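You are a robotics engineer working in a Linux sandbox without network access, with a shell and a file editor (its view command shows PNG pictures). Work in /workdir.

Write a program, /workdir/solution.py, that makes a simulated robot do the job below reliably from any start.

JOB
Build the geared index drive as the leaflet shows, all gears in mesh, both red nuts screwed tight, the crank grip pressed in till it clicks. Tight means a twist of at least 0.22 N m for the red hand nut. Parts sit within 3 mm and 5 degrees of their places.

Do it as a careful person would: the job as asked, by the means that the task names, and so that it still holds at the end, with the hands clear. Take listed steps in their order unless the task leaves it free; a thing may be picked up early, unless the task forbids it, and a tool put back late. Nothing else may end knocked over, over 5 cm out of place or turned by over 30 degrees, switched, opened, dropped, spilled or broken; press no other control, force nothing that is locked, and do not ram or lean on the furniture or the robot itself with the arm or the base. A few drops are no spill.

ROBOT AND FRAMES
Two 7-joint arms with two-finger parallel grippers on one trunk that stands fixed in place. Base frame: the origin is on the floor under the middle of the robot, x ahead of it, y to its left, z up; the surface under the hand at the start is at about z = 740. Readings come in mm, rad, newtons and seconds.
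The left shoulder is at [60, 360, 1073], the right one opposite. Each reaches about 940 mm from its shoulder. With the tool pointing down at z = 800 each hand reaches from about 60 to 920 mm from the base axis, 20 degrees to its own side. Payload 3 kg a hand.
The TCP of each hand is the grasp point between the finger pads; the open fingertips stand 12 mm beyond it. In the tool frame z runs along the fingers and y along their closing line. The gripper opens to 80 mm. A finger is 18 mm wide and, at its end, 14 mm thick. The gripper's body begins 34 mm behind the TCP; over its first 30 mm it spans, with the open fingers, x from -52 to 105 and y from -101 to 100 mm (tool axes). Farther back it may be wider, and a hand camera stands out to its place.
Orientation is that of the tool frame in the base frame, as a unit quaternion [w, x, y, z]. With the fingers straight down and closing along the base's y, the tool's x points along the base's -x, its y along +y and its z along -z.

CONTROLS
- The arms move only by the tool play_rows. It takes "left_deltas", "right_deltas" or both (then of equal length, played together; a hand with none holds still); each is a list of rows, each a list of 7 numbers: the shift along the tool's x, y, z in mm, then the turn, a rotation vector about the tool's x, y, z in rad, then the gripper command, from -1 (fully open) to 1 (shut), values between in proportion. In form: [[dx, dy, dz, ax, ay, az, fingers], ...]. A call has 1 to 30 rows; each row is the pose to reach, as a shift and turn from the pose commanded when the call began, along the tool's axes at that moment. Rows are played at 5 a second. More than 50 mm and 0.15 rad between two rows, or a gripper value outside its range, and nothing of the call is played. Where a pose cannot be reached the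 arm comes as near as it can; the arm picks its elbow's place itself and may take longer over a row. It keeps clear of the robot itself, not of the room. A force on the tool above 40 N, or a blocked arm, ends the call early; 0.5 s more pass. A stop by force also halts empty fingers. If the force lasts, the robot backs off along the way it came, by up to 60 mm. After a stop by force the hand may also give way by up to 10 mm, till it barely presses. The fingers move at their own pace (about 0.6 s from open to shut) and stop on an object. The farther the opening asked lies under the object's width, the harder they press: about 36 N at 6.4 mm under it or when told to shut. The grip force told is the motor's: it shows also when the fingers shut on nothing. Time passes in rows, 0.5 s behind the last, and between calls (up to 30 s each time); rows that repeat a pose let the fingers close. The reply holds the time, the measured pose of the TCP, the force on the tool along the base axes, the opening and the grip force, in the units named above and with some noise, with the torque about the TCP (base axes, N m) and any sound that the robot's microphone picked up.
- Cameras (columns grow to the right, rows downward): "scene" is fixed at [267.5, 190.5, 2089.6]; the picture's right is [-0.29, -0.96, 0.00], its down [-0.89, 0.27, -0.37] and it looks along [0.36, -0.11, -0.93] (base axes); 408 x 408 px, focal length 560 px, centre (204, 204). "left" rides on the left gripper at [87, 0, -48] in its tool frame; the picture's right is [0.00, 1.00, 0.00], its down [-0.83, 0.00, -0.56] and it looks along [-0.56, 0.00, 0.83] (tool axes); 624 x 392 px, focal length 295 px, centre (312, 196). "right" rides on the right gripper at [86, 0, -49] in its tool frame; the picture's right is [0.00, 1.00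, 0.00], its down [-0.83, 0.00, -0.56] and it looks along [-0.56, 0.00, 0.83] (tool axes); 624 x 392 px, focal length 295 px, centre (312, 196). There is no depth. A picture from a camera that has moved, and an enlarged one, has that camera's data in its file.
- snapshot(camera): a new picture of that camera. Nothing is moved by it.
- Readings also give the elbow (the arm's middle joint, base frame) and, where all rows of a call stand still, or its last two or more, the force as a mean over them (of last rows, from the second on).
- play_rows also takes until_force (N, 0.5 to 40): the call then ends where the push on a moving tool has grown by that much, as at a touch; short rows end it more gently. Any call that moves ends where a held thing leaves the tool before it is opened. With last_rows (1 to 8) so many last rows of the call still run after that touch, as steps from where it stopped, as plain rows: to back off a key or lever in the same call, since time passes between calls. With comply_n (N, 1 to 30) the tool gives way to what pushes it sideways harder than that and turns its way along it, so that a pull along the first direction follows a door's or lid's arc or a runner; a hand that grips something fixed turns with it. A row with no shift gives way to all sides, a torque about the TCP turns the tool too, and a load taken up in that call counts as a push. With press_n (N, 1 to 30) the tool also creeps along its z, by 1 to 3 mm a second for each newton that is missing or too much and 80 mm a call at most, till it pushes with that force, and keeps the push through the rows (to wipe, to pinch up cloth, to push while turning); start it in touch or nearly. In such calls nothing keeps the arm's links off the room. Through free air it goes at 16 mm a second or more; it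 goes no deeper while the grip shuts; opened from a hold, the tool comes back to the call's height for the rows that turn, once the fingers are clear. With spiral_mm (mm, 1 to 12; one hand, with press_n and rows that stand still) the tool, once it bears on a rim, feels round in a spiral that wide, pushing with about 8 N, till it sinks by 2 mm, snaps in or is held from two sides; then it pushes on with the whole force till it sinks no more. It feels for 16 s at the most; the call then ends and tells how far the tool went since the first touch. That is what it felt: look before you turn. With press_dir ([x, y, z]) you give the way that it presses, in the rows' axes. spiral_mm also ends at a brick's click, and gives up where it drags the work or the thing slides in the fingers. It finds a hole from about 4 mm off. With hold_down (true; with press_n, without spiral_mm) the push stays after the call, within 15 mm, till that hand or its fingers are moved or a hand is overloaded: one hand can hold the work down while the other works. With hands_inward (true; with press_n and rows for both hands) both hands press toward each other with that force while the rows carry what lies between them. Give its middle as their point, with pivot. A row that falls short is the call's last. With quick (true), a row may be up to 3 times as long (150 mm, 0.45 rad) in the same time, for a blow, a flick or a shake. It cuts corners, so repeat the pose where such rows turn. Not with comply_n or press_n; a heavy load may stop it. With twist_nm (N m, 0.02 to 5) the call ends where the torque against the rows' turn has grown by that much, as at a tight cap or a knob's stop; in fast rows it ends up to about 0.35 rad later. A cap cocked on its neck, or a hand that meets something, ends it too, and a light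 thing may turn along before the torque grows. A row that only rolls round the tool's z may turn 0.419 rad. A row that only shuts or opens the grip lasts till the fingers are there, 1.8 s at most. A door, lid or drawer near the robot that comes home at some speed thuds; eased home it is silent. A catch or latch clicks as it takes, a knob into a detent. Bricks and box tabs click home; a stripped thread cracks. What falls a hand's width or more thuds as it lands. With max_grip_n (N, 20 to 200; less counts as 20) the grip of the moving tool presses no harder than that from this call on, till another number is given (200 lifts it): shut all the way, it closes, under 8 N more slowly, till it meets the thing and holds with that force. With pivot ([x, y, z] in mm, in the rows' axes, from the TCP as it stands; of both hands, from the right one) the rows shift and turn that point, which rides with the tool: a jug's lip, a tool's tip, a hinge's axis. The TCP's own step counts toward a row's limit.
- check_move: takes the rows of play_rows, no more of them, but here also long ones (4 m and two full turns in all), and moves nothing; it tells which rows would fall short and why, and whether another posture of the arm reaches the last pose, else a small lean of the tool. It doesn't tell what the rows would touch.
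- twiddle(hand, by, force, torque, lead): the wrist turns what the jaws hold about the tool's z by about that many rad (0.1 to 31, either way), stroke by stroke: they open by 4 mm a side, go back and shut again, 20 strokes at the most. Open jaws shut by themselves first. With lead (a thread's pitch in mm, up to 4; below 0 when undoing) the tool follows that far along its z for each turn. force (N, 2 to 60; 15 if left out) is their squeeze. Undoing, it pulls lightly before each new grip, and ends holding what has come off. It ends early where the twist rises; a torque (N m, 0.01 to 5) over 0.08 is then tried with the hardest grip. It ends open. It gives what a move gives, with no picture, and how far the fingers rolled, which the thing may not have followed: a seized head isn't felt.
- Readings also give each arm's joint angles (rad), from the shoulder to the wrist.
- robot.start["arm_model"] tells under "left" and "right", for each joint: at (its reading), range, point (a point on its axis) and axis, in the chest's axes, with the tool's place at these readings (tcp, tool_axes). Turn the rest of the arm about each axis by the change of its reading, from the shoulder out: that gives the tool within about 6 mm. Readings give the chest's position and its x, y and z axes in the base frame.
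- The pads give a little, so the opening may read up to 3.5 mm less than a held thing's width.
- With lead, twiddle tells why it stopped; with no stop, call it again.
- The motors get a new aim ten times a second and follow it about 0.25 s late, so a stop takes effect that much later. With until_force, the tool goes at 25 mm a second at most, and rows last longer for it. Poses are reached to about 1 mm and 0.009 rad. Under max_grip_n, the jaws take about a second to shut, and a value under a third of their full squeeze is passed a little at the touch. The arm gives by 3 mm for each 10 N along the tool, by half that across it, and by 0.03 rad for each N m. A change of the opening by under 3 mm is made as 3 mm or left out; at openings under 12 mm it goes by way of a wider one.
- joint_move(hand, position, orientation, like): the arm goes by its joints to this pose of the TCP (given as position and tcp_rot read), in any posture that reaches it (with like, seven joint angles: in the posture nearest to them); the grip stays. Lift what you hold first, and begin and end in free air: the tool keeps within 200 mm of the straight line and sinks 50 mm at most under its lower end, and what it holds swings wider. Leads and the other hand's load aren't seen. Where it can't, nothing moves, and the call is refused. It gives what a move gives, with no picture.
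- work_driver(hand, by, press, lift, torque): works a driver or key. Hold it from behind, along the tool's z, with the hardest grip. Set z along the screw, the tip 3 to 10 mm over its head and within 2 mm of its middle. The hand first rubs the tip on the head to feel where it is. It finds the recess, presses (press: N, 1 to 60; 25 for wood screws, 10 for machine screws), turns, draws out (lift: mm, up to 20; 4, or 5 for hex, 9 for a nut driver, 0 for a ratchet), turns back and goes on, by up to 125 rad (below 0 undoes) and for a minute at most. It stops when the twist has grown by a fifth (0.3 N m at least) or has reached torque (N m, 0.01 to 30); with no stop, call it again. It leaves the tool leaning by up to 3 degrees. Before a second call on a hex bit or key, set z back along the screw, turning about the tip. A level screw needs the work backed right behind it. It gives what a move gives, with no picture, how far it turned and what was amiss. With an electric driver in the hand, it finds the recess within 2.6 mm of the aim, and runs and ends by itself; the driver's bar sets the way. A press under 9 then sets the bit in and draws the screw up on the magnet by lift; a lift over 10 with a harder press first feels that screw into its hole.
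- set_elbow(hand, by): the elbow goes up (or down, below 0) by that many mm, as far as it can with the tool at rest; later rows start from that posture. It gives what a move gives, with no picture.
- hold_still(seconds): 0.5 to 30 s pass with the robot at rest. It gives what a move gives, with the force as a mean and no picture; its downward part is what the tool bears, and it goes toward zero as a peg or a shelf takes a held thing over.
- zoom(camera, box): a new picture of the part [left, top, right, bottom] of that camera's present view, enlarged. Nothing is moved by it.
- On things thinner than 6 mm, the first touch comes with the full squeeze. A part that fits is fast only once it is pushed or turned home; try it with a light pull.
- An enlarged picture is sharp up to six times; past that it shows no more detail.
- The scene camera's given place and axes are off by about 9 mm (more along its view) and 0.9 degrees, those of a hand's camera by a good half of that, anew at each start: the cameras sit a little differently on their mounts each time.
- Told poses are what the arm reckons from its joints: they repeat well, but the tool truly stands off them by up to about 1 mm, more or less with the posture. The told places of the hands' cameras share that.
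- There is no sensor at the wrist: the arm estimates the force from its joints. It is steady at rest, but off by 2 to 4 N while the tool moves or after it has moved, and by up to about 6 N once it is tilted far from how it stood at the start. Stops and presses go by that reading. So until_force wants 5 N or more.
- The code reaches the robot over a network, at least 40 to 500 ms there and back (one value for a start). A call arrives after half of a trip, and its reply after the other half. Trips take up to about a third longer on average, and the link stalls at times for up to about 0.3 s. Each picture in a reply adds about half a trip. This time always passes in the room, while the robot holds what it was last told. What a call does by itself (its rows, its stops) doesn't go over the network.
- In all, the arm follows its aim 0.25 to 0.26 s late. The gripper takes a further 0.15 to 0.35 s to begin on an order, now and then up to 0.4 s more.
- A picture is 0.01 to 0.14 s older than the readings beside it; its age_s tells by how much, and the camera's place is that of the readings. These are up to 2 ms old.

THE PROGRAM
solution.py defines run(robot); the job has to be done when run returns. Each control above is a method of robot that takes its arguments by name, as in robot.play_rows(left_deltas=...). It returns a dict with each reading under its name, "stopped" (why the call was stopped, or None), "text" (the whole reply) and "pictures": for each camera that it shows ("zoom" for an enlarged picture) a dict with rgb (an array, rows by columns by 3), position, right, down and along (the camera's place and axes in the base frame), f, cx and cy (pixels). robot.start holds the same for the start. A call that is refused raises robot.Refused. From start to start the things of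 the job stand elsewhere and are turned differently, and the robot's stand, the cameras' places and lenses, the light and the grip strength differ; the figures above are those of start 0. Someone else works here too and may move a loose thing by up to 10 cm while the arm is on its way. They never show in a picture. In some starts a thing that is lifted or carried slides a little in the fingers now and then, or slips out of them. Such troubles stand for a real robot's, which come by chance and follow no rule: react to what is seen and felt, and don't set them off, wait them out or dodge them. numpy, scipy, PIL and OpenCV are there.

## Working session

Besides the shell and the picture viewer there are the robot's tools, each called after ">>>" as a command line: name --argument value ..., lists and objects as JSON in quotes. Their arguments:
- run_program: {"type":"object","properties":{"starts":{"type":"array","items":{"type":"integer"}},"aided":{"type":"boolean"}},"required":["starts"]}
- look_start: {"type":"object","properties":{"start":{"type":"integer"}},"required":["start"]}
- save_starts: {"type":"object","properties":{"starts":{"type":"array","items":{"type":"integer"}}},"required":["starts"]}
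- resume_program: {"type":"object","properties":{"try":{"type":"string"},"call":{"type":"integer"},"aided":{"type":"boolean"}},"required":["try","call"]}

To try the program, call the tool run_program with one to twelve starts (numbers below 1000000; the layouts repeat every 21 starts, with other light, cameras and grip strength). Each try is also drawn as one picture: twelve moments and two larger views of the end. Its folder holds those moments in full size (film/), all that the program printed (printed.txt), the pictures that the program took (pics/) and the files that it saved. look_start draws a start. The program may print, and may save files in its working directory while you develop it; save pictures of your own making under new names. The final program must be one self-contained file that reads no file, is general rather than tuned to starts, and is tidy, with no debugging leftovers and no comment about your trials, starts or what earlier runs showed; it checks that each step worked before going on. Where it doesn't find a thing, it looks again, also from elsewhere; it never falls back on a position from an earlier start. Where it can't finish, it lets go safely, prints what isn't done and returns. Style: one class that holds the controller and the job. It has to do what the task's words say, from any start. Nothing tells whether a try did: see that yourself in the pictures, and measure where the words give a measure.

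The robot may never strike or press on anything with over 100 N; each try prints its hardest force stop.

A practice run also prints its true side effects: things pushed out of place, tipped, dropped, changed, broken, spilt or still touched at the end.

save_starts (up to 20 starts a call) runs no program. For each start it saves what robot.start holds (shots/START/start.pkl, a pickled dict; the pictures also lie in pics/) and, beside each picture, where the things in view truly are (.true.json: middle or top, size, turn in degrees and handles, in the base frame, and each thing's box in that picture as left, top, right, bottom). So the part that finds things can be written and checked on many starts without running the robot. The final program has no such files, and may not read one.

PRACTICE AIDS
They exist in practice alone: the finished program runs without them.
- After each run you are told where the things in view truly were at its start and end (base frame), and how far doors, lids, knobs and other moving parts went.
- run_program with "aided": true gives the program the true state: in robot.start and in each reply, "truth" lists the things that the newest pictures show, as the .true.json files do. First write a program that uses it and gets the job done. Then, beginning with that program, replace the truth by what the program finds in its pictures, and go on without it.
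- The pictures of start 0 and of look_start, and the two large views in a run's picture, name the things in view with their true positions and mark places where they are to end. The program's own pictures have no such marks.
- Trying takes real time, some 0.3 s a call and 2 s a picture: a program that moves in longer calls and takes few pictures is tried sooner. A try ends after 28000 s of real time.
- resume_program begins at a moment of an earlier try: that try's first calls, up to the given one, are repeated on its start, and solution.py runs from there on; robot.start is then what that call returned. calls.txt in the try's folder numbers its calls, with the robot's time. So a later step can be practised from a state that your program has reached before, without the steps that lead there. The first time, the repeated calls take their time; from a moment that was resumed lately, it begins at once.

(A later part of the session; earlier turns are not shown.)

```bash
cd /workdir && cat job.py
```

```text
# ---------------------------------------------------------------- the hand

SIDE = {"left": 1, "right": -1}
FINGERS_DOWN = np.diag([-1.0, 1, -1, 1])
FINGERTIP = 12.0
SLIDE_OPENING = 24.0
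THREAD_PITCH = 1.25
SQUARE_FITS = "pinion", "crank arm", "crank grip"
SLEEVES = "white spacer", "blue spacer", "pillar"


def tool_pose(at, yaw, tilt=0.0):
    """Fingers down, leaning by tilt away from the camera's side; at yaw 0 the camera is on the robot's side."""
    return flat(*at, yaw) @ frame(turn=(0, -tilt, 0)) @ FINGERS_DOWN


def raised(pose, by):
    return frame((0, 0, by)) @ pose


def heading(tool):
    return np.arctan2(-tool[0, 1], tool[1, 1])


def finger_solids(opening):
    """The fingers, a little oversize, as they hide things from the camera."""
    return [prism(oblong(width, thick, (0, side * (opening / 2 + middle))), low, high)
            for side in (1, -1) for width, thick, middle, low, high in ((21, 16, 8.5, -7, 13.5), (25, 22, 18, -40, -5))]


def hand_boxes(opening):
    """The hand as boxes (middle, half size) in the tool frame; the first two are the pads, short of their tips."""
    pads = [((0, side * (opening / 2 + 7.5), 1.5), (9.5, 7.5, 7.5)) for side in (1, -1)]
    shanks = [((0, side * (opening / 2 + 17.5), -20), (11, 9.5, 14)) for side in (1, -1)]
    return np.array(pads + shanks + [((0, 0, -87), (22, 103, 53)), ((-37, 0, -64), (16, 17, 20)),
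                                     ((67, 0, -74), (46, 15, 27)), ((0, 0, -180), (48, 48, 80))])


def box_gap(points, pose, boxes):
    """Least distance from world points to boxes that stand in the frame pose."""
    local = apply(inverse(pose), points)
    local = local[np.all(np.abs(local) < np.max(np.abs(boxes[:, 0]) + boxes[:, 1], axis=0) + 40, axis=1)]
    outside = np.abs(local[:, None] - boxes[:, 0]) - boxes[:, 1]
    return np.min(norm(outside.clip(0, None)) + outside.max(-1).clip(None, 0), initial=40)


def lowest(pose, boxes):
    return np.min(apply(pose, boxes[:, 0])[:, 2] - boxes[:, 1] @ np.abs(pose[2, :3]))


def bounds(sort):
    low, high = sort.cloud.min(0), sort.cloud.max(0)
    return np.array([[(low + high) / 2, (high - low) / 2]])


def hold_pose(way, angle, tilt):
    """The tool in a part's frame for one way of grasping it."""
    reach = (way.middle - way.floor - 9 * abs(np.sin(tilt))) / np.cos(tilt)
    return tool_pose((0, 0, way.middle), angle - np.pi / 2, tilt) @ frame((0, 0, reach - FINGERTIP))


# ---------------------------------------------------------------- the job

class Builder:
    """Finds the kit with the hand cameras and builds the drive in the leaflet's order."""

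    def __init__(self, robot):
        self.robot = robot
        self.state = dict(robot.start)
        self.jaw = {hand: 80.0 for hand in SIDE}
        self.mount = {hand: np.eye(4) for hand in SIDE}
        self.cameras = {hand: make_view(robot.start["pictures"][hand]) for hand in SIDE}
        self.lens = {hand: inverse(self.tool(hand)) @ self.cameras[hand].told for hand in SIDE}
        self.arms = {hand: self.measure_arm(hand) for hand in SIDE}
        self.base = None
        self.bench = None
        self.leaflet = np.zeros((0, 3))
        self.board = self.new_part(BOARD)
        middle = self.new_part(MIDDLE_GEAR, MIDDLE_AXLE, 8)
        crank = self.new_part(CRANK_GEAR, CRANK_AXLE, 8, middle)
        pinion = self.new_part(PINION, MIDDLE_AXLE, 20, middle)
        arm = self.new_part(ARM, CRANK_AXLE, 36, crank)
        self.parts = [self.new_part(WHITE_SPACER, MIDDLE_AXLE, 0), self.new_part(WHITE_SPACER, CRANK_AXLE, 0),
                      self.new_part(BLUE_SPACER, INDEX_AXLE, 0), middle, crank, pinion,
                      self.new_part(INDEX_GEAR, INDEX_AXLE, 21, pinion),
                      self.new_part(PILLAR, LEFT_STUD, 0), self.new_part(PILLAR, RIGHT_STUD, 0),
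                      self.new_part(BRIDGE, (3, 20, 72), 45),
                      self.new_part(NUT, LEFT_STUD, 57), self.new_part(NUT, RIGHT_STUD, 57),
                      arm, self.new_part(GRIP, CRANK_AXLE, 38, arm)]

    @staticmethod
    def new_part(sort, pin=None, level=0, mate=None):
        """pose is in the world while loose, in the tool while in hand, and in the base's frame once fitted."""
        return SimpleNamespace(sort=sort, pin=pin, level=level, mate=mate, pose=None, hand=None, fitted=False)

    # ------------------------------------------------------------ arms

    def call(self, control, **arguments):
        reply = getattr(self.robot, control)(**arguments)
        self.state.update(reply)
        return reply

    def tool(self, hand):
        w, x, y, z = self.state[f"{hand}_tcp_rot"]
        return frame(self.state[f"{hand}_position"], Rotation.from_quat([x, y, z, w]).as_rotvec())

    def opening(self, hand):
        return self.state[f"{hand}_gripper_width"]

    def measure_arm(self, hand):
        model = self.state["arm_model"][hand]
        shoulder, elbow, wrist = np.array(model["point"])[[0, 3, 4]]
        offset = np.array(model["tcp"]) - wrist
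        along = abs(offset @ model["axis"][6])
        return SimpleNamespace(shoulder=self.state["chest position"] + shoulder @ np.array(self.state["chest axes"]),
                               span=norm(elbow - shoulder) + norm(wrist - elbow), along=along,
                               across=np.sqrt(offset @ offset - along ** 2), roll=model["range"][6])

    def spare_reach(self, hand, tool):
        """How far the arm is from being stretched out at this pose."""
        arm = self.arms[hand]
        line = tool[:3, 3] - arm.along * tool[:3, 2] - arm.shoulder
        along = line @ tool[:3, 2]
        return arm.span - np.hypot(norm(line - along * tool[:3, 2]) - arm.across, along)

    def roll(self, hand, tool):
        """The last joint's angle at this pose, about, and the arm's bearing."""
        arm = self.arms[hand]
        line = tool[:3, 3] - arm.along * tool[:3, 2] - arm.shoulder
        bearing, middle = np.arctan2(line[1], line[0]), np.mean(arm.roll)
        return middle + wrap(SIDE[hand] * (heading(tool) - bearing) - middle), bearing

    def reaches(self, hand, tool, spare=8):
        low, high = self.arms[hand].roll
        return self.spare_reach(hand, tool) > spare and low + 0.2 < self.roll(hand, tool)[0] < high - 0.1

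    def pulled_in(self, hand, tool, spare=25):
        """The pose, slid toward the shoulder as far as it takes to reach it."""
        toward = (self.arms[hand].shoulder - tool[:3, 3]) * [1, 1, 0]
        for _ in range(80):
            if self.spare_reach(hand, tool) > spare:
                break
            tool = frame(5 * toward / norm(toward)) @ tool
        return tool

    def between(self, hand, start, goal, step, pace=1.0):
        """Poses up to goal, turning the way that the wrist allows; pace above 1 turns late, below 1 early."""
        yaws = [bearing + SIDE[hand] * roll for roll, bearing in (self.roll(hand, start), self.roll(hand, goal))]
        leans = [flat(0, 0, 0, -yaw) @ pose for yaw, pose in zip(yaws, (start, goal))]
        lean = turn_of(inverse(leans[0]) @ leans[1])
        line = goal[:3, 3] - start[:3, 3]
        turn = np.hypot(yaws[1] - yaws[0], norm(lean)) * max(1, pace)
        count = int(max(norm(line) * max(1, 1 / pace) / step, turn / min(0.13, step / 200))) + 1
        poses = []
        for t in np.arange(1, count + 1) / count:
            gone, turned = (t, t ** pace) if pace >= 1 else (t ** (1 / pace), t)
            pose = flat(0, 0, 0, yaws[0] + turned * (yaws[1] - yaws[0])) @ leans[0] @ frame(turn=turned * lean)
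            pose[:3, 3] = start[:3, 3] + gone * line
            poses.append(pose)
        return poses

    def play(self, hand, steps, **options):
        """Play poses given in the tool's present frame; a held thing that gets away ends the step."""
        rows = [[*map(float, step[:3, 3]), *map(float, turn_of(step)), 1 - self.jaw[hand] / 40] for step in steps]
        reply = self.call("play_rows", **{f"{hand}_deltas": rows}, **options)
        self.check_hold(hand)
        return reply

    def check_hold(self, hand):
        part = self.held(hand)
        if part and self.opening(hand) < min(way.width for way in part.sort.grasps) - 7:
            part.hand = part.pose = None
            raise RuntimeError(f"the {part.sort.name} slipped out of the fingers")

    def follow(self, hand, poses, **options):
        """Go through world poses; returns why the arm stopped early, if it did."""
        for i in range(0, len(poses), 22):
            back = inverse(self.tool(hand))
            reply = self.play(hand, [back @ pose for pose in poses[i:i + 22]], **options)
            if reply["stopped"]:
                return reply["stopped"]
        return None

    def move(self, hand, goal, step=40, **options):
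        return self.follow(hand, self.between(hand, self.tool(hand), goal, step), **options)

    def rise(self, hand, by, step=15, **options):
        return self.move(hand, raised(self.tool(hand), by), step, **options)

    def settle(self, hand, goal):
        """Close the last tenths of a millimetre."""
        for _ in range(3):
            miss = inverse(self.tool(hand)) @ goal
            if norm(miss[:2, 3]) < 0.35 and abs(miss[2, 3]) < 0.7 and norm(turn_of(miss)) < 0.005:
                break
            self.move(hand, goal, 15)

    def set_jaws(self, hand, opening):
        self.jaw[hand] = float(np.clip(opening, 0, 80))
        self.play(hand, [np.eye(4)])

    def travel(self, hand, goal):
        """Go to goal: straight up, across just over everything in the way, and straight down."""
        start, cloud = self.tool(hand), self.obstacles()
        best = None
        for level in min(start[2, 3], goal[2, 3]) + np.array([0, 20, 40, 60, 90, 120, 160]):
            ends = [raised(pose, max(0, level - pose[2, 3])) for pose in (start, goal)]
            for pace in (1, 2.5, 0.4):
                across = self.between(hand, *ends, 30 if self.held(hand) else 45, pace)
                gap = min(min(self.gap(hand, pose, cloud), self.spare_reach(hand, pose) + 10) for pose in across)
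                if best is None or gap > best[0] + 1:
                    best = gap, ends, across
                if gap > 14:
                    break
            if best[0] > 14:
                break
        gap, ends, across = best
        if gap < 3:
            raise RuntimeError("no clear way for the hand")
        up = self.between(hand, start, ends[0], 25) if ends[0][2, 3] > start[2, 3] else []
        down = self.between(hand, ends[1], goal, 25) if ends[1][2, 3] > goal[2, 3] else []
        stopped = self.follow(hand, up + up[-1:] + across + (across[-1:] + down if down else []))
        if stopped or norm(self.tool(hand)[:3, 3] - goal[:3, 3]) > 8:
            raise RuntimeError(f"the {hand} hand didn't get there ({stopped})")

    def park(self, hand):
        shoulder = self.arms[hand].shoulder
        place = shoulder + [470, 0, -90]
        if norm(self.tool(hand)[:3, 3] - place) > 20:
            self.travel(hand, tool_pose(place, 0))

    def take_turn(self, hand):
        """Get the other hand out of this one's way."""
        other = "left" if hand == "right" else "right"
        if SIDE[other] * self.tool(other)[1, 3] < 330 or self.tool(other)[2, 3] < self.bench_level() + 200:
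            self.park(other)

    # ------------------------------------------------------------ what stands where

    def bench_level(self):
        return 740.0 if self.base is None else self.base[2, 3] - BASE_HEIGHT

    def held(self, hand):
        return next((part for part in self.parts if part.hand == hand), None)

    def pose_of(self, part):
        if part.hand:
            return self.tool(part.hand) @ part.pose
        return self.base @ part.pose if part.fitted else part.pose

    def standing(self, *but):
        """Sort and pose of each known thing that isn't in a hand."""
        but = [id(thing) for thing in but]
        things = [(p.sort, self.pose_of(p)) for p in self.parts + [self.board]
                  if p.pose is not None and not p.hand and id(p) not in but]
        return things + ([] if self.base is None or id(BASE) in but else [(BASE, self.base)])

    def obstacles(self, *but):
        return np.vstack([self.leaflet] + [apply(pose, sort.cloud) for sort, pose in self.standing(*but)])

    def hand_gap(self, tool, opening, cloud):
        boxes = hand_boxes(opening)
        return min(box_gap(cloud, tool, boxes), lowest(tool, boxes) - self.bench_level())

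    def gap(self, hand, tool, cloud):
        """Room round the hand and what it carries."""
        gap, part = self.hand_gap(tool, self.opening(hand), cloud), self.held(hand)
        if part:
            pose, boxes = tool @ part.pose, bounds(part.sort)
            gap = min(gap, box_gap(cloud, pose, boxes), lowest(pose, boxes) - self.bench_level())
        return gap

    # ------------------------------------------------------------ looking

    def look(self, hand, points=None):
        """A view from the hand's camera: all of it, or enlarged to show these world points."""
        if points is None:
            picture = self.robot.snapshot(camera=hand)["pictures"][hand]
        else:
            camera = self.camera_at(hand, self.tool(hand))
            pixels = project(camera, points).clip(0, camera.size)
            half = camera.size / 2 * np.clip(np.max((np.ptp(pixels, axis=0) + 24) / camera.size), 1 / 6, 1)
            middle = np.clip((pixels.min(0) + pixels.max(0)) / 2, half, camera.size - half)
            box = [int(round(v)) for v in (*(middle - half), *(middle + half))]
            picture = self.robot.zoom(camera=hand, box=box)["pictures"]["zoom"]
        view = make_view(picture, self.mount[hand])
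        view.tool = view.told @ inverse(self.lens[hand])
        view.fingers = finger_solids(self.opening(hand))
        return view

    def camera_at(self, hand, tool):
        """The view that the hand would have from a pose, without its picture."""
        camera = self.cameras[hand]
        return SimpleNamespace(pose=tool @ self.lens[hand] @ self.mount[hand], f=camera.f, centre=camera.centre,
                               size=camera.size, tool=tool, fingers=finger_solids(self.opening(hand)))

    def screened(self, views, but=None):
        """Tell the views what is known to stand in them, other than the thing looked for."""
        for view in views:
            view.blockers = [(view.fingers, view.tool)] + [(sort.solids, pose) for sort, pose in self.standing(but)]
            view.blockers += [(p.sort.solids, view.tool @ p.pose) for p in self.parts if p.hand and p is not but]
        return views

    def find_base(self):
        """First rough pose of the base, before the cameras are calibrated."""
        level = self.bench_level() + BASE_HEIGHT
        for x, y, z, yaw in ((560, 100, 300, 0), (480, 250, 360, 0), (480, -50, 360, 0), (620, 100, 360, -0.6)):
            self.take_turn("left")
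            self.travel("left", tool_pose((x, y, level + z), yaw))
< truncated lines 312-591 >
...ption.way.width, cloud)
            if known[key] and (best is None or option.cost + known[key][0] < best[0]):
                best = option.cost + known[key][0], option
        return best

    def rest_for(self, part, hand, hold, opening):
        """A free pose on the bench where the hand can put the part, and from where it can be fitted."""
        cloud, options = self.obstacles(part), []
        low = cloud[cloud[:, 2] < self.bench_level() + 60]
        spots = sorted(product(range(-230, 80, 25), range(-300, 400, 40)), key=lambda s: np.hypot(s[0] + 160, s[1] + 50))
        for x, y in spots:
            at = self.base[:2, 3] + (x, y)
            if norm(low[:, :2] - at).min() < 35 or cv2.pointPolygonTest(self.bench, tuple(map(float, at)), True) < 35:
                continue
            poses = []
            for yaw in np.radians(np.arange(0, 360, 15)):
                pose = flat(*at, self.bench_level(), yaw + yaw_of(self.base))
                tool = pose @ hold
                if self.reaches(hand, tool, 20) and box_gap(low, pose, bounds(part.sort)) > 18:
                    gap = self.hand_gap(tool, opening, cloud)
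                    if gap > 2:
                        poses.append((self.strain(hand, tool, gap), pose))
            for cost, pose in sorted(poses, key=lambda p: p[0])[:6:2]:
                plan = self.direct_plan(part, pose)
                if plan:
                    options.append((cost + plan[0], pose))
            if len(options) >= 3:
                break
        if not options:
            raise RuntimeError(f"no free place to put the {part.sort.name}")
        return min(options, key=lambda option: option[0])[1]

    # ------------------------------------------------------------ handling

    def pick(self, part, option):
        """Look at the part from just over it, take it, and lift it clear."""
        hand = option.hand
        self.take_turn(hand)
        self.jaw[hand] = float(option.opening)
        over = 28 + max(0, part.sort.height - option.way.floor - 10)
        self.travel(hand, raised(part.pose @ option.hold, over))
        self.confirm(hand, part)
        goal = part.pose @ option.hold
        self.move(hand, raised(goal, over - 8), 15)
        self.move(hand, raised(goal, 3), 5, until_force=9)
        if self.height_over(hand, goal) > 5.5:
            part.pose = None
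            self.rise(hand, over)
            raise RuntimeError(f"the fingers met something over the {part.sort.name}")
        self.settle(hand, raised(goal, 3))
        if self.move(hand, goal, 1.5, until_force=6):
            self.rise(hand, 3)
        self.set_jaws(hand, 0)
        self.note("gripped", self.opening(hand), self.state[f"{hand}_finger_force"], self.state[f"{hand}_contact_force"])  #DBG
        if not -5 < self.opening(hand) - option.way.width < 3:
            part.pose = None
            self.set_jaws(hand, option.opening)
            self.rise(hand, over)
            raise RuntimeError(f"the grasp of the {part.sort.name} failed")
        part.pose, part.hand = inverse(self.tool(hand)) @ part.pose, hand
        self.rise(hand, 30, 8)

    def let_go(self, hand, fitted=False, lift=35):
        part = self.held(hand)
        pose = self.pose_of(part)
        part.pose, part.hand, part.fitted = inverse(self.base) @ pose if fitted else pose, None, fitted
        self.set_jaws(hand, self.opening(hand) + 10)
        self.rise(hand, lift, 10)

    def put_down(self, hand):
        """Stand the held part on a free piece of the bench, to be taken again in a better way."""
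        part = self.held(hand)
        rest = self.rest_for(part, hand, inverse(part.pose), self.opening(hand) + 10)
        self.note("rest", rest)  #DBG
        self.travel(hand, raised(rest @ inverse(part.pose), 30))
        self.measure_hold(hand)
        goal = rest @ inverse(part.pose)
        self.move(hand, raised(goal, 10), 10)
        self.move(hand, raised(goal, -1), 2, until_force=7)
        if self.tool(hand)[2, 3] > goal[2, 3] + 3:
            self.rise(hand, 30)
            self.leaflet = np.vstack([self.leaflet, apply(rest, part.sort.cloud)])
            raise RuntimeError("something lies where the part was to be put")
        self.let_go(hand)
        part.pose = flat(*part.pose[:2, 3], self.bench_level(), yaw_of(part.pose))

    def ferry(self, part):
        """Move a loose part to a free place from where it can be fitted."""
        options = self.pickups(part, part.pose)
        if not options:
            raise RuntimeError(f"the {part.sort.name} can't be taken where it lies")
        self.note("ferry", part.sort.name, options[0].cost, options[0].hand, options[0].tilt, np.degrees(heading(part.pose @ options[0].hold)))  #DBG
        self.pick(part, options[0])
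        self.put_down(part.hand)

    def slide_plan(self, part, cloud):
        """The shortest way to slide the bridge to where it can be taken by its middle: hand, hold and poses."""
        start, way, body = part.pose, part.sort.grasps[0], bounds(part.sort)
        low = cloud[cloud[:, 2] < self.bench_level() + 16]
        presses = []
        for hand, tilt, spot, angle in product(SIDE, (16, 24, 32, 40, 46), (0, 40, -40, 85, -85, 103, -103), (90, -90)):
            hold = tool_pose((spot, 0, part.sort.height), np.radians(angle), -np.radians(tilt)) @ frame((9, 0, -FINGERTIP))
            if self.reaches(hand, start @ hold, 12) and self.hand_gap(start @ hold, SLIDE_OPENING, cloud) > 4:
                presses.append((hand, hold))
        holds = [hold_pose(way, angle, 0) for angle in way.angles]
        shifts = product(range(-130, 1, 10), range(-380, 381, 20), np.radians((0, 5, -5, 10, -10, 20, -20, 35, -35)))
        for x, y, turn in sorted(shifts, key=lambda s: np.hypot(s[0], s[1]) + 200 * abs(s[2])):
            goal = flat(*start[:3, 3] + (x, y, 0), yaw_of(start) + turn)
            if not any(self.reaches("left", goal @ hold, 16) for hold in holds) or box_gap(low, goal, body) < 4:
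                continue
            if self.hand_gap(goal @ holds[0], way.width + 14, low) < 4 or not self.direct_plan(part, goal, cloud):
                continue
            for pace in (1, 2, 4):
                poses = [flat(*start[:3, 3] + (x * t ** pace, y * t, 0), yaw_of(start) + turn * t ** pace)
                         for t in np.linspace(0, 1, 29)[1:]]
                if min(box_gap(low, pose, body) for pose in poses[2:]) < 2.5:
                    continue
                for hand, hold in presses:
                    if all(self.reaches(hand, pose @ hold, 12) and self.hand_gap(pose @ hold, SLIDE_OPENING, cloud) > 4
                           for pose in poses[::-3]):
                        return hand, hold, poses
        raise RuntimeError(f"no way to slide the {part.sort.name} within reach")

    def slide(self, part):
        """The bridge lies too far off to be grasped: clear the way and draw it nearer with the fingertips."""
        loose = [p for p in self.parts if p.sort.name in ("crank arm", "nut") and p.pose is not None and not p.fitted
                 and self.pickups(p, p.pose)]
        hand, hold, poses = self.slide_plan(part, self.obstacles(part, *loose))
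        self.note("slide", hand, part.pose @ hold, "to", poses[-1])  #DBG
        for other in loose:
            cloud = apply(other.pose, other.sort.cloud)
            if (min(min(box_gap(cloud, pose, bounds(part.sort)), self.hand_gap(pose @ hold, SLIDE_OPENING, cloud))
                    for pose in poses) < 6 or not self.direct_plan(part, poses[-1], cloud)):
                self.ferry(other)
                return
        self.take_turn(hand)
        self.jaw[hand] = SLIDE_OPENING
        self.travel(hand, raised(part.pose @ hold, 40))
        self.confirm(hand, part)
        self.move(hand, raised(part.pose @ hold, 7), 15)
        self.rise(hand, -12, 2, until_force=6)
        start = self.tool(hand)
        hold = inverse(part.pose) @ start
        reply = self.play(hand, [inverse(start) @ pose @ hold for pose in poses], press_n=10,
                          press_dir=[float(v) for v in -start[2, :3]])
        self.note("slid", self.tool(hand), self.state[f"{hand}_contact_force"])  #DBG
        part.pose = self.tool(hand) @ inverse(hold)
        part.pose = flat(*part.pose[:2, 3], self.bench_level(), yaw_of(part.pose))
        self.rise(hand, 90)
        self.relocate(hand, part)

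    def fetch(self, part):
        """Get the part into the hand that will fit it, by way of the bench if need be."""
        for _ in range(5):
            if part.pose is None:
                self.search(part)
            plan = self.direct_plan(part, part.pose)
            if plan:
                self.note("direct", part.sort.name, plan[0], plan[1].hand, plan[1].tilt, np.degrees(heading(part.pose @ plan[1].hold)))  #DBG
                self.pick(part, plan[1])
                return part.hand
            if part.sort is BRIDGE:
                self.slide(part)
            else:
                self.ferry(part)
        raise RuntimeError(f"the {part.sort.name} couldn't be brought within reach")

    def marks(self, part):
        """Groups of world points on what the part goes onto."""
        if part.sort.name in SQUARE_FITS:
            mate = part.mate
            ring = mate.sort.solids[-1].holes[1] if part.sort is GRIP else mate.sort.solids[-1].outline
            ring = 1.3 * (ring - ring.mean(0)) + ring.mean(0)
            return [apply(self.pose_of(mate), np.c_[ring, np.full(4, mate.sort.height + 0.5)])]
        return [apply(self.base, [(x + dx, y + dy, top - dz) for dx, dy in circle(6)[::8] for dz in (0, 10)])
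                for x, y, top in ((LEFT_STUD, RIGHT_STUD) if part.sort is BRIDGE else (part.pin,))]

    def sight(self, hand, part, over):
        """From near the pose over, where the held part doesn't hide it, measure the place that it goes to."""
        marks, cloud, options = self.marks(part), self.obstacles(), []
        for back, side, up in product((0, 25, 50, 75), (0, 40, -40, 75, -75), (20, 45, 75)):
            tool = flat(*apply(flat(0, 0, 0, heading(over)), (back, side, up))) @ over
            if self.reaches(hand, tool, 15) and self.gap(hand, tool, cloud) > 10:
                camera = self.screened([self.camera_at(hand, tool)], BASE)[0]
                seen = in_sight(camera, np.vstack(marks), 15).mean()
                options.append((norm(np.array([back, side, up])) / 400 - seen * len(marks), tool))
        if not options:
            raise RuntimeError("no place to look from")
        self.travel(hand, min(options, key=lambda option: option[0])[1])
        views = [self.look(hand, marks[0])] if part.sort.name in SQUARE_FITS else self.measure_base(hand, marks)
        if part.mate and self.measure_fitted(part.mate, views) < 0.45:
            raise RuntimeError(f"the {part.mate.sort.name} doesn't show clearly")

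    def aim(self, hand, part):
        """Where the tool must be with the held part in its place, and how far short of that it must stop."""
        best = self.best_seat(part, hand, inverse(part.pose), self.opening(hand), self.obstacles())
        if best is None:
            raise RuntimeError(f"the {part.sort.name} can't be fitted as it is held")
        return best[1] @ inverse(part.pose), best[2]

    def height_over(self, hand, goal):
        return self.tool(hand)[2, 3] - goal[2, 3]

    def insert(self, hand, part):
        """Line the held part up over its place and lower it as far as it goes."""
        entry = self.entry(part)
        clear = max(entry, 76 - part.level if part.sort.radius > 40 else 0)
        self.sight(hand, part, raised(self.aim(hand, part)[0], clear))
        self.travel(hand, raised(self.aim(hand, part)[0], clear + 17))
        self.measure_hold(hand)
        goal, short = self.aim(hand, part)
        self.move(hand, raised(goal, clear + 8), 15)
        self.move(hand, raised(goal, entry + 3), 8)
        self.settle(hand, raised(goal, entry + 3))
        self.note("lined up", self.tool(hand)[:3, 3] - goal[:3, 3], np.degrees(turn_of(self.tool(hand) @ inverse(goal))), "short", short)  #DBG
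        depth = self.height_over(hand, goal) - (short or -1)
        stopped = self.rise(hand, -depth, 2.5, until_force=9)
        self.note("lowered", self.tool(hand)[:3, 3] - goal[:3, 3], stopped, self.state[f"{hand}_contact_force"], self.state[f"{hand}_moment"])  #DBG
        return goal, short

    def inspect(self, hand, part):
        """See that a part just let go of has come to rest in its place."""
        part.pose = flat(*part.pose[:2, 3], part.level, yaw_of(part.pose))
        views = [self.look(hand, apply(self.pose_of(part), part.sort.cloud))]
        share = self.measure_fitted(part, views, 2)
        if share < 0.45 or abs(part.pose[2, 3] - part.level) > 2.8:
            raise RuntimeError(f"the {part.sort.name} isn't seated")
        part.pose[2, 3] = part.level

    def fit(self, part):
        hand = part.hand or self.fetch(part)
        goal, short = self.insert(hand, part)
        if part.sort is NUT:
            self.screw(hand, part, goal)
        elif part.sort is GRIP:
            self.press(hand, part, goal)
        else:
            if self.height_over(hand, goal) > short + 1.5:
                self.rise(hand, self.entry(part) + 25 - self.height_over(hand, goal), 8)
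                raise RuntimeError(f"the {part.sort.name} didn't go down")
            self.let_go(hand, True, max(35, self.entry(part) - short))
        self.inspect(hand, part)

    def screw(self, hand, part, goal):
        for _ in range(6):
            reply = self.call("twiddle", hand=hand, by=31, force=15, torque=0.35, lead=THREAD_PITCH)
            self.note("twiddled", self.tool(hand), self.height_over(hand, goal), reply["stopped"], self.opening(hand), reply[f"{hand}_contact_force"], reply[f"{hand}_moment"], {k: v for k, v in reply.items() if not k.startswith(("left", "right", "chest", "text"))})  #DBG
            if reply["stopped"] or reply["strokes"] < 5:
                break
        yaw = heading(self.tool(hand)) - yaw_of(self.base)
        part.pose, part.hand, part.fitted = flat(*part.pin[:2], part.level, yaw), None, True
        self.jaw[hand] = 48.0
        self.rise(hand, 35, 10)

    def press(self, hand, part, goal):
        reply = self.play(hand, [np.eye(4)] * 10, press_n=25)
        self.note("pressed", self.tool(hand), self.height_over(hand, goal), reply[f"{hand}_contact_force"])  #DBG
        self.let_go(hand, True)

    def build(self, first=0, last=99):
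        for part in self.parts[first:last]:
            for attempt in range(3):
                try:
                    self.fit(part)
                    self.checkpoint(part)  #DBG
                    break
                except RuntimeError as trouble:
                    print(f"{part.sort.name}: {trouble}")
                    if part.fitted:
                        return
            else:
                return
```

```bash
cd /workdir && sed -n 305,595p job.py
```

```text
    def find_base(self):
        """First rough pose of the base, before the cameras are calibrated."""
        level = self.bench_level() + BASE_HEIGHT
        for x, y, z, yaw in ((560, 100, 300, 0), (480, 250, 360, 0), (480, -50, 360, 0), (620, 100, 360, -0.6)):
            self.take_turn("left")
            self.travel("left", tool_pose((x, y, level + z), yaw))
            views = self.screened([self.look("left")])
            fits = [self.fit_base_roughly(views, pose @ flat(0, 0, 0, turn))
                    for pose in candidates(views[0], BASE, level) for turn in (0, np.pi)]
            pose, share = max(fits, key=lambda fit: fit[1], default=(None, 0))
            self.note("base", share, pose)  #DBG
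            if share > 0.7:
                self.base = flat(*pose[:2, 3], level, yaw_of(pose))
                return
        raise RuntimeError("the base wasn't found")

    @staticmethod
    def fit_base_roughly(views, pose):
        """Fit the rim to the bench top's border first, which nothing else resembles, then all edges."""
        view = views[0]
        wood = cv2.GaussianBlur(200 * np.float32(~is_bench(bench_tones(view))), (0, 0), 1.5)
        border = SimpleNamespace(**{**vars(view), "image": np.dstack([wood] * 3)})
        rim = SimpleNamespace(solids=BASE.solids[:1], folds=1)
        pose, _ = fit_pose([border], rim, pose, (15, 15, 10, 0.015, 0.015, 0.05), (30, 20, 12, 8, 5))
        return fit_pose(views, BASE, pose, (3, 3, 3, 0.015, 0.015, 0.01), (5, 3, 2, 2))

    def calibrate(self, hand):
        """Find how the camera truly sits on the hand, from views of the base in differing poses."""
        self.take_turn(hand)
        aim = apply(self.base, (0, 0, 20)) - [0, 20 * (1 - SIDE[hand]), 0]
        views, seen = [], []
        for yaw, tilt in ((0, 0), (0, 22), (60, -10), (-75, 0), (-150, -28), (-150, 0), (-30, -20), (30, 10)):
            tool = tool_pose((0, 0, 0), np.radians(SIDE[hand] * yaw), np.radians(tilt))
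            camera = tool @ self.lens[hand]
            self.travel(hand, self.pulled_in(hand, frame(aim - 250 * camera[:3, 2] - camera[:3, 3]) @ tool))
            view = self.screened([self.look(hand)], BASE)[0]
            pose, share = self.fit_base_roughly([view], self.base)
            self.note("calibration view", share, pose)  #DBG
            if share > 0.7:
                views.append(view)
                seen.append(inverse(view.pose) @ pose)
            if len(views) == 6:
                break
        if len(views) < 4:
            raise RuntimeError(f"the {hand} camera couldn't be calibrated")
        self.lens[hand] = inverse(self.tool(hand)) @ view.told
        self.base[2, 3] = self.feel_base(hand)
        corners = np.array(list(product((-100, 100), (-50, 50), (0, 50))))

        def misses(x):
            mount, base = frame(x[:3], x[3:6] / 100), self.base @ flat(*x[6:8], 0, x[8] / 100)
            return np.ravel([apply(v.told @ mount @ pose, corners) - apply(base, corners) for v, pose in zip(views, seen)])

        fit = least_squares(misses, np.zeros(9), loss="soft_l1", f_scale=0.5)
        self.note("mount", fit.x, np.std(fit.fun), np.abs(fit.fun).max())  #DBG
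        if np.median(np.abs(fit.fun)) > 1:
            raise RuntimeError(f"the {hand} camera's views don't agree")
        self.mount[hand] = frame(fit.x[:3], fit.x[3:6] / 100)
        self.base = self.base @ flat(*fit.x[6:8], 0, fit.x[8] / 100)
        for view in views:
            view.pose = view.told @ self.mount[hand]
        return views

    def feel_base(self, hand):
        """The height of the base's top, by a light touch."""
        self.jaw[hand] = SLIDE_OPENING
        self.travel(hand, tool_pose(apply(self.base, (60, -62, FINGERTIP + 22)), yaw_of(self.base) + np.pi / 2))
        if not self.rise(hand, -40, 2, until_force=6):
            raise RuntimeError("the base wasn't felt")
        level = self.tool(hand)[2, 3] - FINGERTIP
        self.note("felt", level, self.state[f"{hand}_contact_force"])  #DBG
        self.rise(hand, 25, 8)
        return level

    def view_from(self, hand, x, y, height, yaw=0.0):
        """A whole view from over a spot given from the base's middle."""
        self.take_turn(hand)
        if self.jaw[hand] < 80 and not self.held(hand):
            self.jaw[hand] = 80.0
        self.travel(hand, self.pulled_in(hand, tool_pose(self.base[:3, 3] + [x, y, height], yaw)))
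        return self.look(hand)

    def survey(self):
        """Calibrate both cameras and find the bench top, the leaflet and every part."""
        self.find_base()
        views = self.calibrate("right")[:1]
        views += [self.view_from("right", x, y, 215) for x, y in ((-70, -320), (50, -280))]
        views += self.calibrate("left")[:1]
        views += [self.view_from("left", x, y, 215) for x, y in ((-170, 0), (50, 60), (60, 280), (-70, 290))]
        for sort in {part.sort.name: part.sort for part in self.parts + [self.board]}.values():
            self.spot(sort, views, self.usual_level(sort))
        self.map_bench(views)

    def usual_level(self, sort):
        return self.bench_level() + (BOARD_HEIGHT if sort.name in SLEEVES else
                                     BOARD_HEIGHT + 1 if sort is GRIP else 0)

    def spot(self, sort, views, level):
        """Give the parts of this sort whose place isn't known the best finds that are no known thing."""
        found = [f for view in self.screened(views) for f in find(view, sort, level)]
        found.sort(key=lambda f: -f[0])
        self.note("spot", sort.name, [(round(m, 2), p[:3, 3].round()) for m, p in found])  #DBG
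        for merit, pose in found:
            part = next((p for p in self.parts + [self.board] if p.sort is sort and p.pose is None), None)
            taken = any(norm(other[:3, 3] - pose[:3, 3]) < 15 for _, other in self.standing())
            if part and merit > 0.5 and not taken:
                part.pose = pose

    def map_bench(self, views):
        """The outline of the bench top, and the leaflet as a leaning wall behind the base."""
        tops, feet = [], []
        for view in self.screened(views):
            points, pixels, inside = plan_view(view, self.bench_level(), 5.0)
            inside[inside] = in_sight(view, points[inside])
            colours = sample(bench_tones(view), pixels)
            blue = cv2.erode(np.uint8(is_bench(colours) & (colours[..., 1] - colours[..., 0] > -0.15) & inside), None)
            tops.append(points[blue > 0, :2])
            paper = cv2.erode(np.uint8((likeness(colours, (0.17, -0.2, 0.4)) > 0.3) & inside), np.ones((2, 2)))
            feet.append(points[paper > 0])
        self.bench = cv2.convexHull(np.float32(np.vstack(tops)))
        feet = apply(inverse(self.base), np.vstack(feet))
        feet = feet[(feet[:, 1] > 140) & (np.abs(feet[:, 0]) < 400)]
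        walls = []
        for x in range(-400, 400, 10):
            column = np.sort(feet[np.abs(feet[:, 0] - x) <= 5, 1])
            if len(column) > 8:
                walls += [(x, column[2] - 5 + 0.42 * z, z - BASE_HEIGHT) for z in range(0, 280, 12)]
        self.leaflet = apply(self.base, np.reshape(walls, (-1, 3)))
        self.note("leaflet", self.leaflet[::24 * 5, :2].round().tolist(), "bench", cv2.boundingRect(self.bench))  #DBG

    def search(self, part):
        """Look all over the bench, from several places, for a part whose place isn't known."""
        for hand, x, y, yaw in (("left", -70, 0, 0), ("left", -70, 290, 0), ("left", 60, 280, 0), ("left", 50, 60, 0),
                                ("right", -70, -300, 0), ("right", 50, -280, 0), ("left", -190, 0, 0),
                                ("left", 0, 100, -2.6), ("left", -50, 400, 1.0), ("right", -50, -400, -1.0)):
            view = self.view_from(hand, x, y, 215, yaw)
            for level in dict.fromkeys((self.usual_level(part.sort), self.bench_level(), self.base[2, 3])):
                self.spot(part.sort, [view], level)
                if part.pose is not None:
                    return
        raise RuntimeError(f"the {part.sort.name} wasn't found")

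    def relocate(self, hand, part):
        """Measure a loose part from close by."""
        views = self.screened([self.look(hand, apply(part.pose, part.sort.cloud))], part)
        pose, share = fit_any_turn(views, part.sort, part.pose, (3, 3, 0.3, 0, 0, 0.05), (5, 3, 1.5, 0.8, 0.6))
        self.note("relocate", part.sort.name, share, pose, views=views, sort=part.sort)  #DBG
        if share < 0.5:
            part.pose = None
            raise RuntimeError(f"the {part.sort.name} isn't where it was seen")
        part.pose = pose

    def confirm(self, hand, part):
        """Measure a loose part from close by, and see that what was planned for it still holds."""
        seen = part.pose
        self.relocate(hand, part)
        turn = yaw_of(part.pose) - yaw_of(seen)
        rest = wrap(turn, 2 * np.pi / (part.sort.folds or 1))
        if norm(part.pose[:2, 3] - seen[:2, 3]) > 6 or abs(rest) > 0.15:
            raise RuntimeError(f"the {part.sort.name} has moved")
        part.pose = part.pose @ flat(0, 0, 0, rest - turn)

    def measure_hold(self, hand):
        """Measure how the part sits between the fingers."""
        part = self.held(hand)
        around = np.vstack([apply(self.tool(hand) @ frame((0, 0, z)) @ part.pose, part.sort.cloud) for z in (0, 4)])
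        views = self.screened([self.look(hand, around)], part)
        tool = views[0].tool
        pads = frame((0, 0, 6))
        spread = (2, 0.7, 2, 0.01, 0.06, 0.04 if part.sort.folds else 0.001)
        best = None
        slides = [(0, 0, 0)] + [(x, z, a) for a in (0, 0.2, -0.2) for z in (0, 5) for x in (0, 5, -5)][1:]
        for x, z, angle in slides:
            guess = pads @ frame((x, 0, z), (0, angle, 0)) @ inverse(pads) @ part.pose

            def model(change, view=None):
                return tool @ pads @ frame(change[:3], change[3:]) @ inverse(pads) @ guess

            change, share = fit_edges(views, part.sort.solids, model, spread, (3, 2, 1, 0.6, 0.4))
            if best is None or share > best[0] + 0.02:
                best = share, inverse(tool) @ model(change)
            if best[0] > 0.7:
                break
        self.note("hold", part.sort.name, best[0], tool @ best[1], "moved", best[1][:3, 3] - part.pose[:3, 3], np.degrees(turn_of(best[1] @ inverse(part.pose))), "width", self.opening(hand), views=views, sort=part.sort)  #DBG
        if best[0] < 0.4:
            raise RuntimeError(f"the {part.sort.name} doesn't show clearly in the fingers")
        part.pose = best[1]

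    def measure_base(self, hand, marks):
        """Measure the base anew with this hand, most finely at the marks (groups of world points)."""
        views = self.screened([self.look(hand)] + [self.look(hand, points) for points in marks], BASE)
        pose, share = fit_pose(views, BASE, self.base, (2, 2, 1, 0.001, 0.001, 0.005), (4, 2.5, 1.5, 1))
        if share < 0.5:
            raise RuntimeError("the base doesn't show clearly")
        pins = SimpleNamespace(solids=BASE.solids[2:], folds=1)
        pose, pin_share = fit_pose(views, pins, pose, (0.7, 0.7, 0.4, 0.001, 0.001, 0.003), (1.5, 1, 0.6))
        self.note("base", share, pin_share, pose, views=views[::-1], sort=BASE)  #DBG
        middle = apply(inverse(self.base), np.vstack(marks).mean(0))
        self.base = flat(*apply(pose, middle), yaw_of(pose)) @ frame(-middle)
        return views

    def measure_fitted(self, part, views, sink=0.3):
        """Measure a part on the base; returns the share of its edges that showed."""
        self.screened(views, part)
        pose, share = fit_any_turn(views, part.sort, self.pose_of(part), (0.5, 0.5, sink, 0, 0, 0.05), (3, 2, 1, 0.6))
        self.note("fitted", part.sort.name, share, pose, "local", inverse(self.base) @ pose, views=views[::-1], sort=part.sort)  #DBG
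        if share > 0.45:
            part.pose = inverse(self.base) @ pose
        return share

    # ------------------------------------------------------------ planning

    def seats(self, part):
        """The world poses that count as this part's place; its turn suits the gear or square that it meets."""
        sort, mate = part.sort, part.mate
        seat = flat(*part.pin[:2], part.level)
        if sort is CRANK_GEAR:
            seat = seat @ flat(0, 0, 0, np.pi / 12 - 2 * wrap(yaw_of(mate.pose), MIDDLE_GEAR.pitch))
        elif sort is INDEX_GEAR:
            seat = seat @ flat(0, 0, 0, np.pi / 30 - 0.4 * wrap(yaw_of(mate.pose), PINION.pitch))
        elif sort is PINION:
            seat = flat(*mate.pose[:2, 3], part.level, yaw_of(mate.pose))
        elif sort is ARM:
            outward = np.radians(195)
            seat = flat(*mate.pose[:2, 3], part.level, outward + wrap(yaw_of(mate.pose) - outward, np.pi / 2))
            seat = seat @ flat(13, 0, 0)
        elif sort is GRIP:
            seat = flat(*apply(mate.pose, (17, 0, 0))[:2], part.level, yaw_of(mate.pose))
        return [self.base @ seat @ flat(0, 0, 0, a) for a in np.arange(0, 6.28, 2 * np.pi / (sort.folds or 24))]

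    @staticmethod
    def entry(part):
        """How far over its place a part is when it first meets what it goes onto."""
        return {"pinion": 32, "crank arm": 12, "crank grip": 10}.get(part.sort.name, part.pin[2] - part.level)

    def strain(self, hand, tool, gap):
        """How awkward a pose is: little room, a stretched arm, a wound-up wrist."""
        return (max(0, 8 - gap) ** 2 / 4 + max(0, 30 - self.spare_reach(hand, tool)) ** 2 / 60
                + abs(self.roll(hand, tool)[0]))

    def pickups(self, part, pose, cloud=None, tilts=(0, 12, 22, 32)):
        """Every workable grasp of the part at this pose, the easiest first."""
        cloud, own = self.obstacles(part) if cloud is None else cloud, apply(pose, part.sort.cloud)
        cloud = cloud[norm(cloud[:, :2] - pose[:2, 3]) < 260 + part.sort.radius]
        options = []
        for hand, (rank, way), tilt in product(SIDE, enumerate(part.sort.grasps), {s * t for t in tilts for s in (1, -1)}):
            for angle in way.angles:
                hold = hold_pose(way, angle, np.radians(tilt))
                tool = pose @ hold
                if not self.reaches(hand, tool):
                    continue
                for play in (14, 7):
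                    opening = way.width + play
                    gap = min(self.hand_gap(tool, opening, cloud), box_gap(own, tool, hand_boxes(opening)[4:]))
                    if gap > 3.5:
                        break
                if gap > 1.5:
                    cost = self.strain(hand, tool, gap) + abs(tilt) / 3 + 2 * rank + (14 - play) / 4
                    options.append(SimpleNamespace(hand=hand, hold=hold, way=way, opening=opening, tilt=tilt, cost=cost))
        return sorted(options, key=lambda option: option.cost)

    def best_seat(self, part, hand, hold, width, cloud):
        """The easiest way to fit a part held like this: (cost, seat, how far short of it the hand must stop)."""
        options = []
        for seat in self.seats(part):
            tool = seat @ hold
            if not self.reaches(hand, tool, 12):
                continue
            for short in range(0, 33, 4) if part.sort.name in SLEEVES else (0,):
                gap = self.hand_gap(raised(tool, short), width + 8, cloud)
                if gap > 2.5:
                    options.append((self.strain(hand, tool, gap) + short / 3, seat, short))
                    break
        return min(options, key=lambda option: option[0], default=None)

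    def direct_plan(self, part, pose, cloud=None):
        """The best grasp at this pose from which the part can go straight to its place, if there is one."""
        options = self.pickups(part, pose, cloud, (0,) if part.sort.name in ("nut", "crank grip", "bridge") else (0, 12))
        cloud, best, known = self.obstacles(part), None, {}
        cloud = cloud[norm(cloud[:, :2] - self.base[:2, 3]) < 330]
        for option in options:
            if best and option.cost > best[0]:
                break
            key = option.hand, option.tilt, option.way.width, round(wrap(heading(option.hold) + 0.01, 2 * np.pi / (part.sort.folds or 24)), 2)
            if key not in known:
                known[key] = self.best_seat(part, option.hand, option.hold, option.way.width, cloud)
            if known[key] and (best is None or option.cost + known[key][0] < best[0]):
                best = option.cost + known[key][0], option
        return best
```

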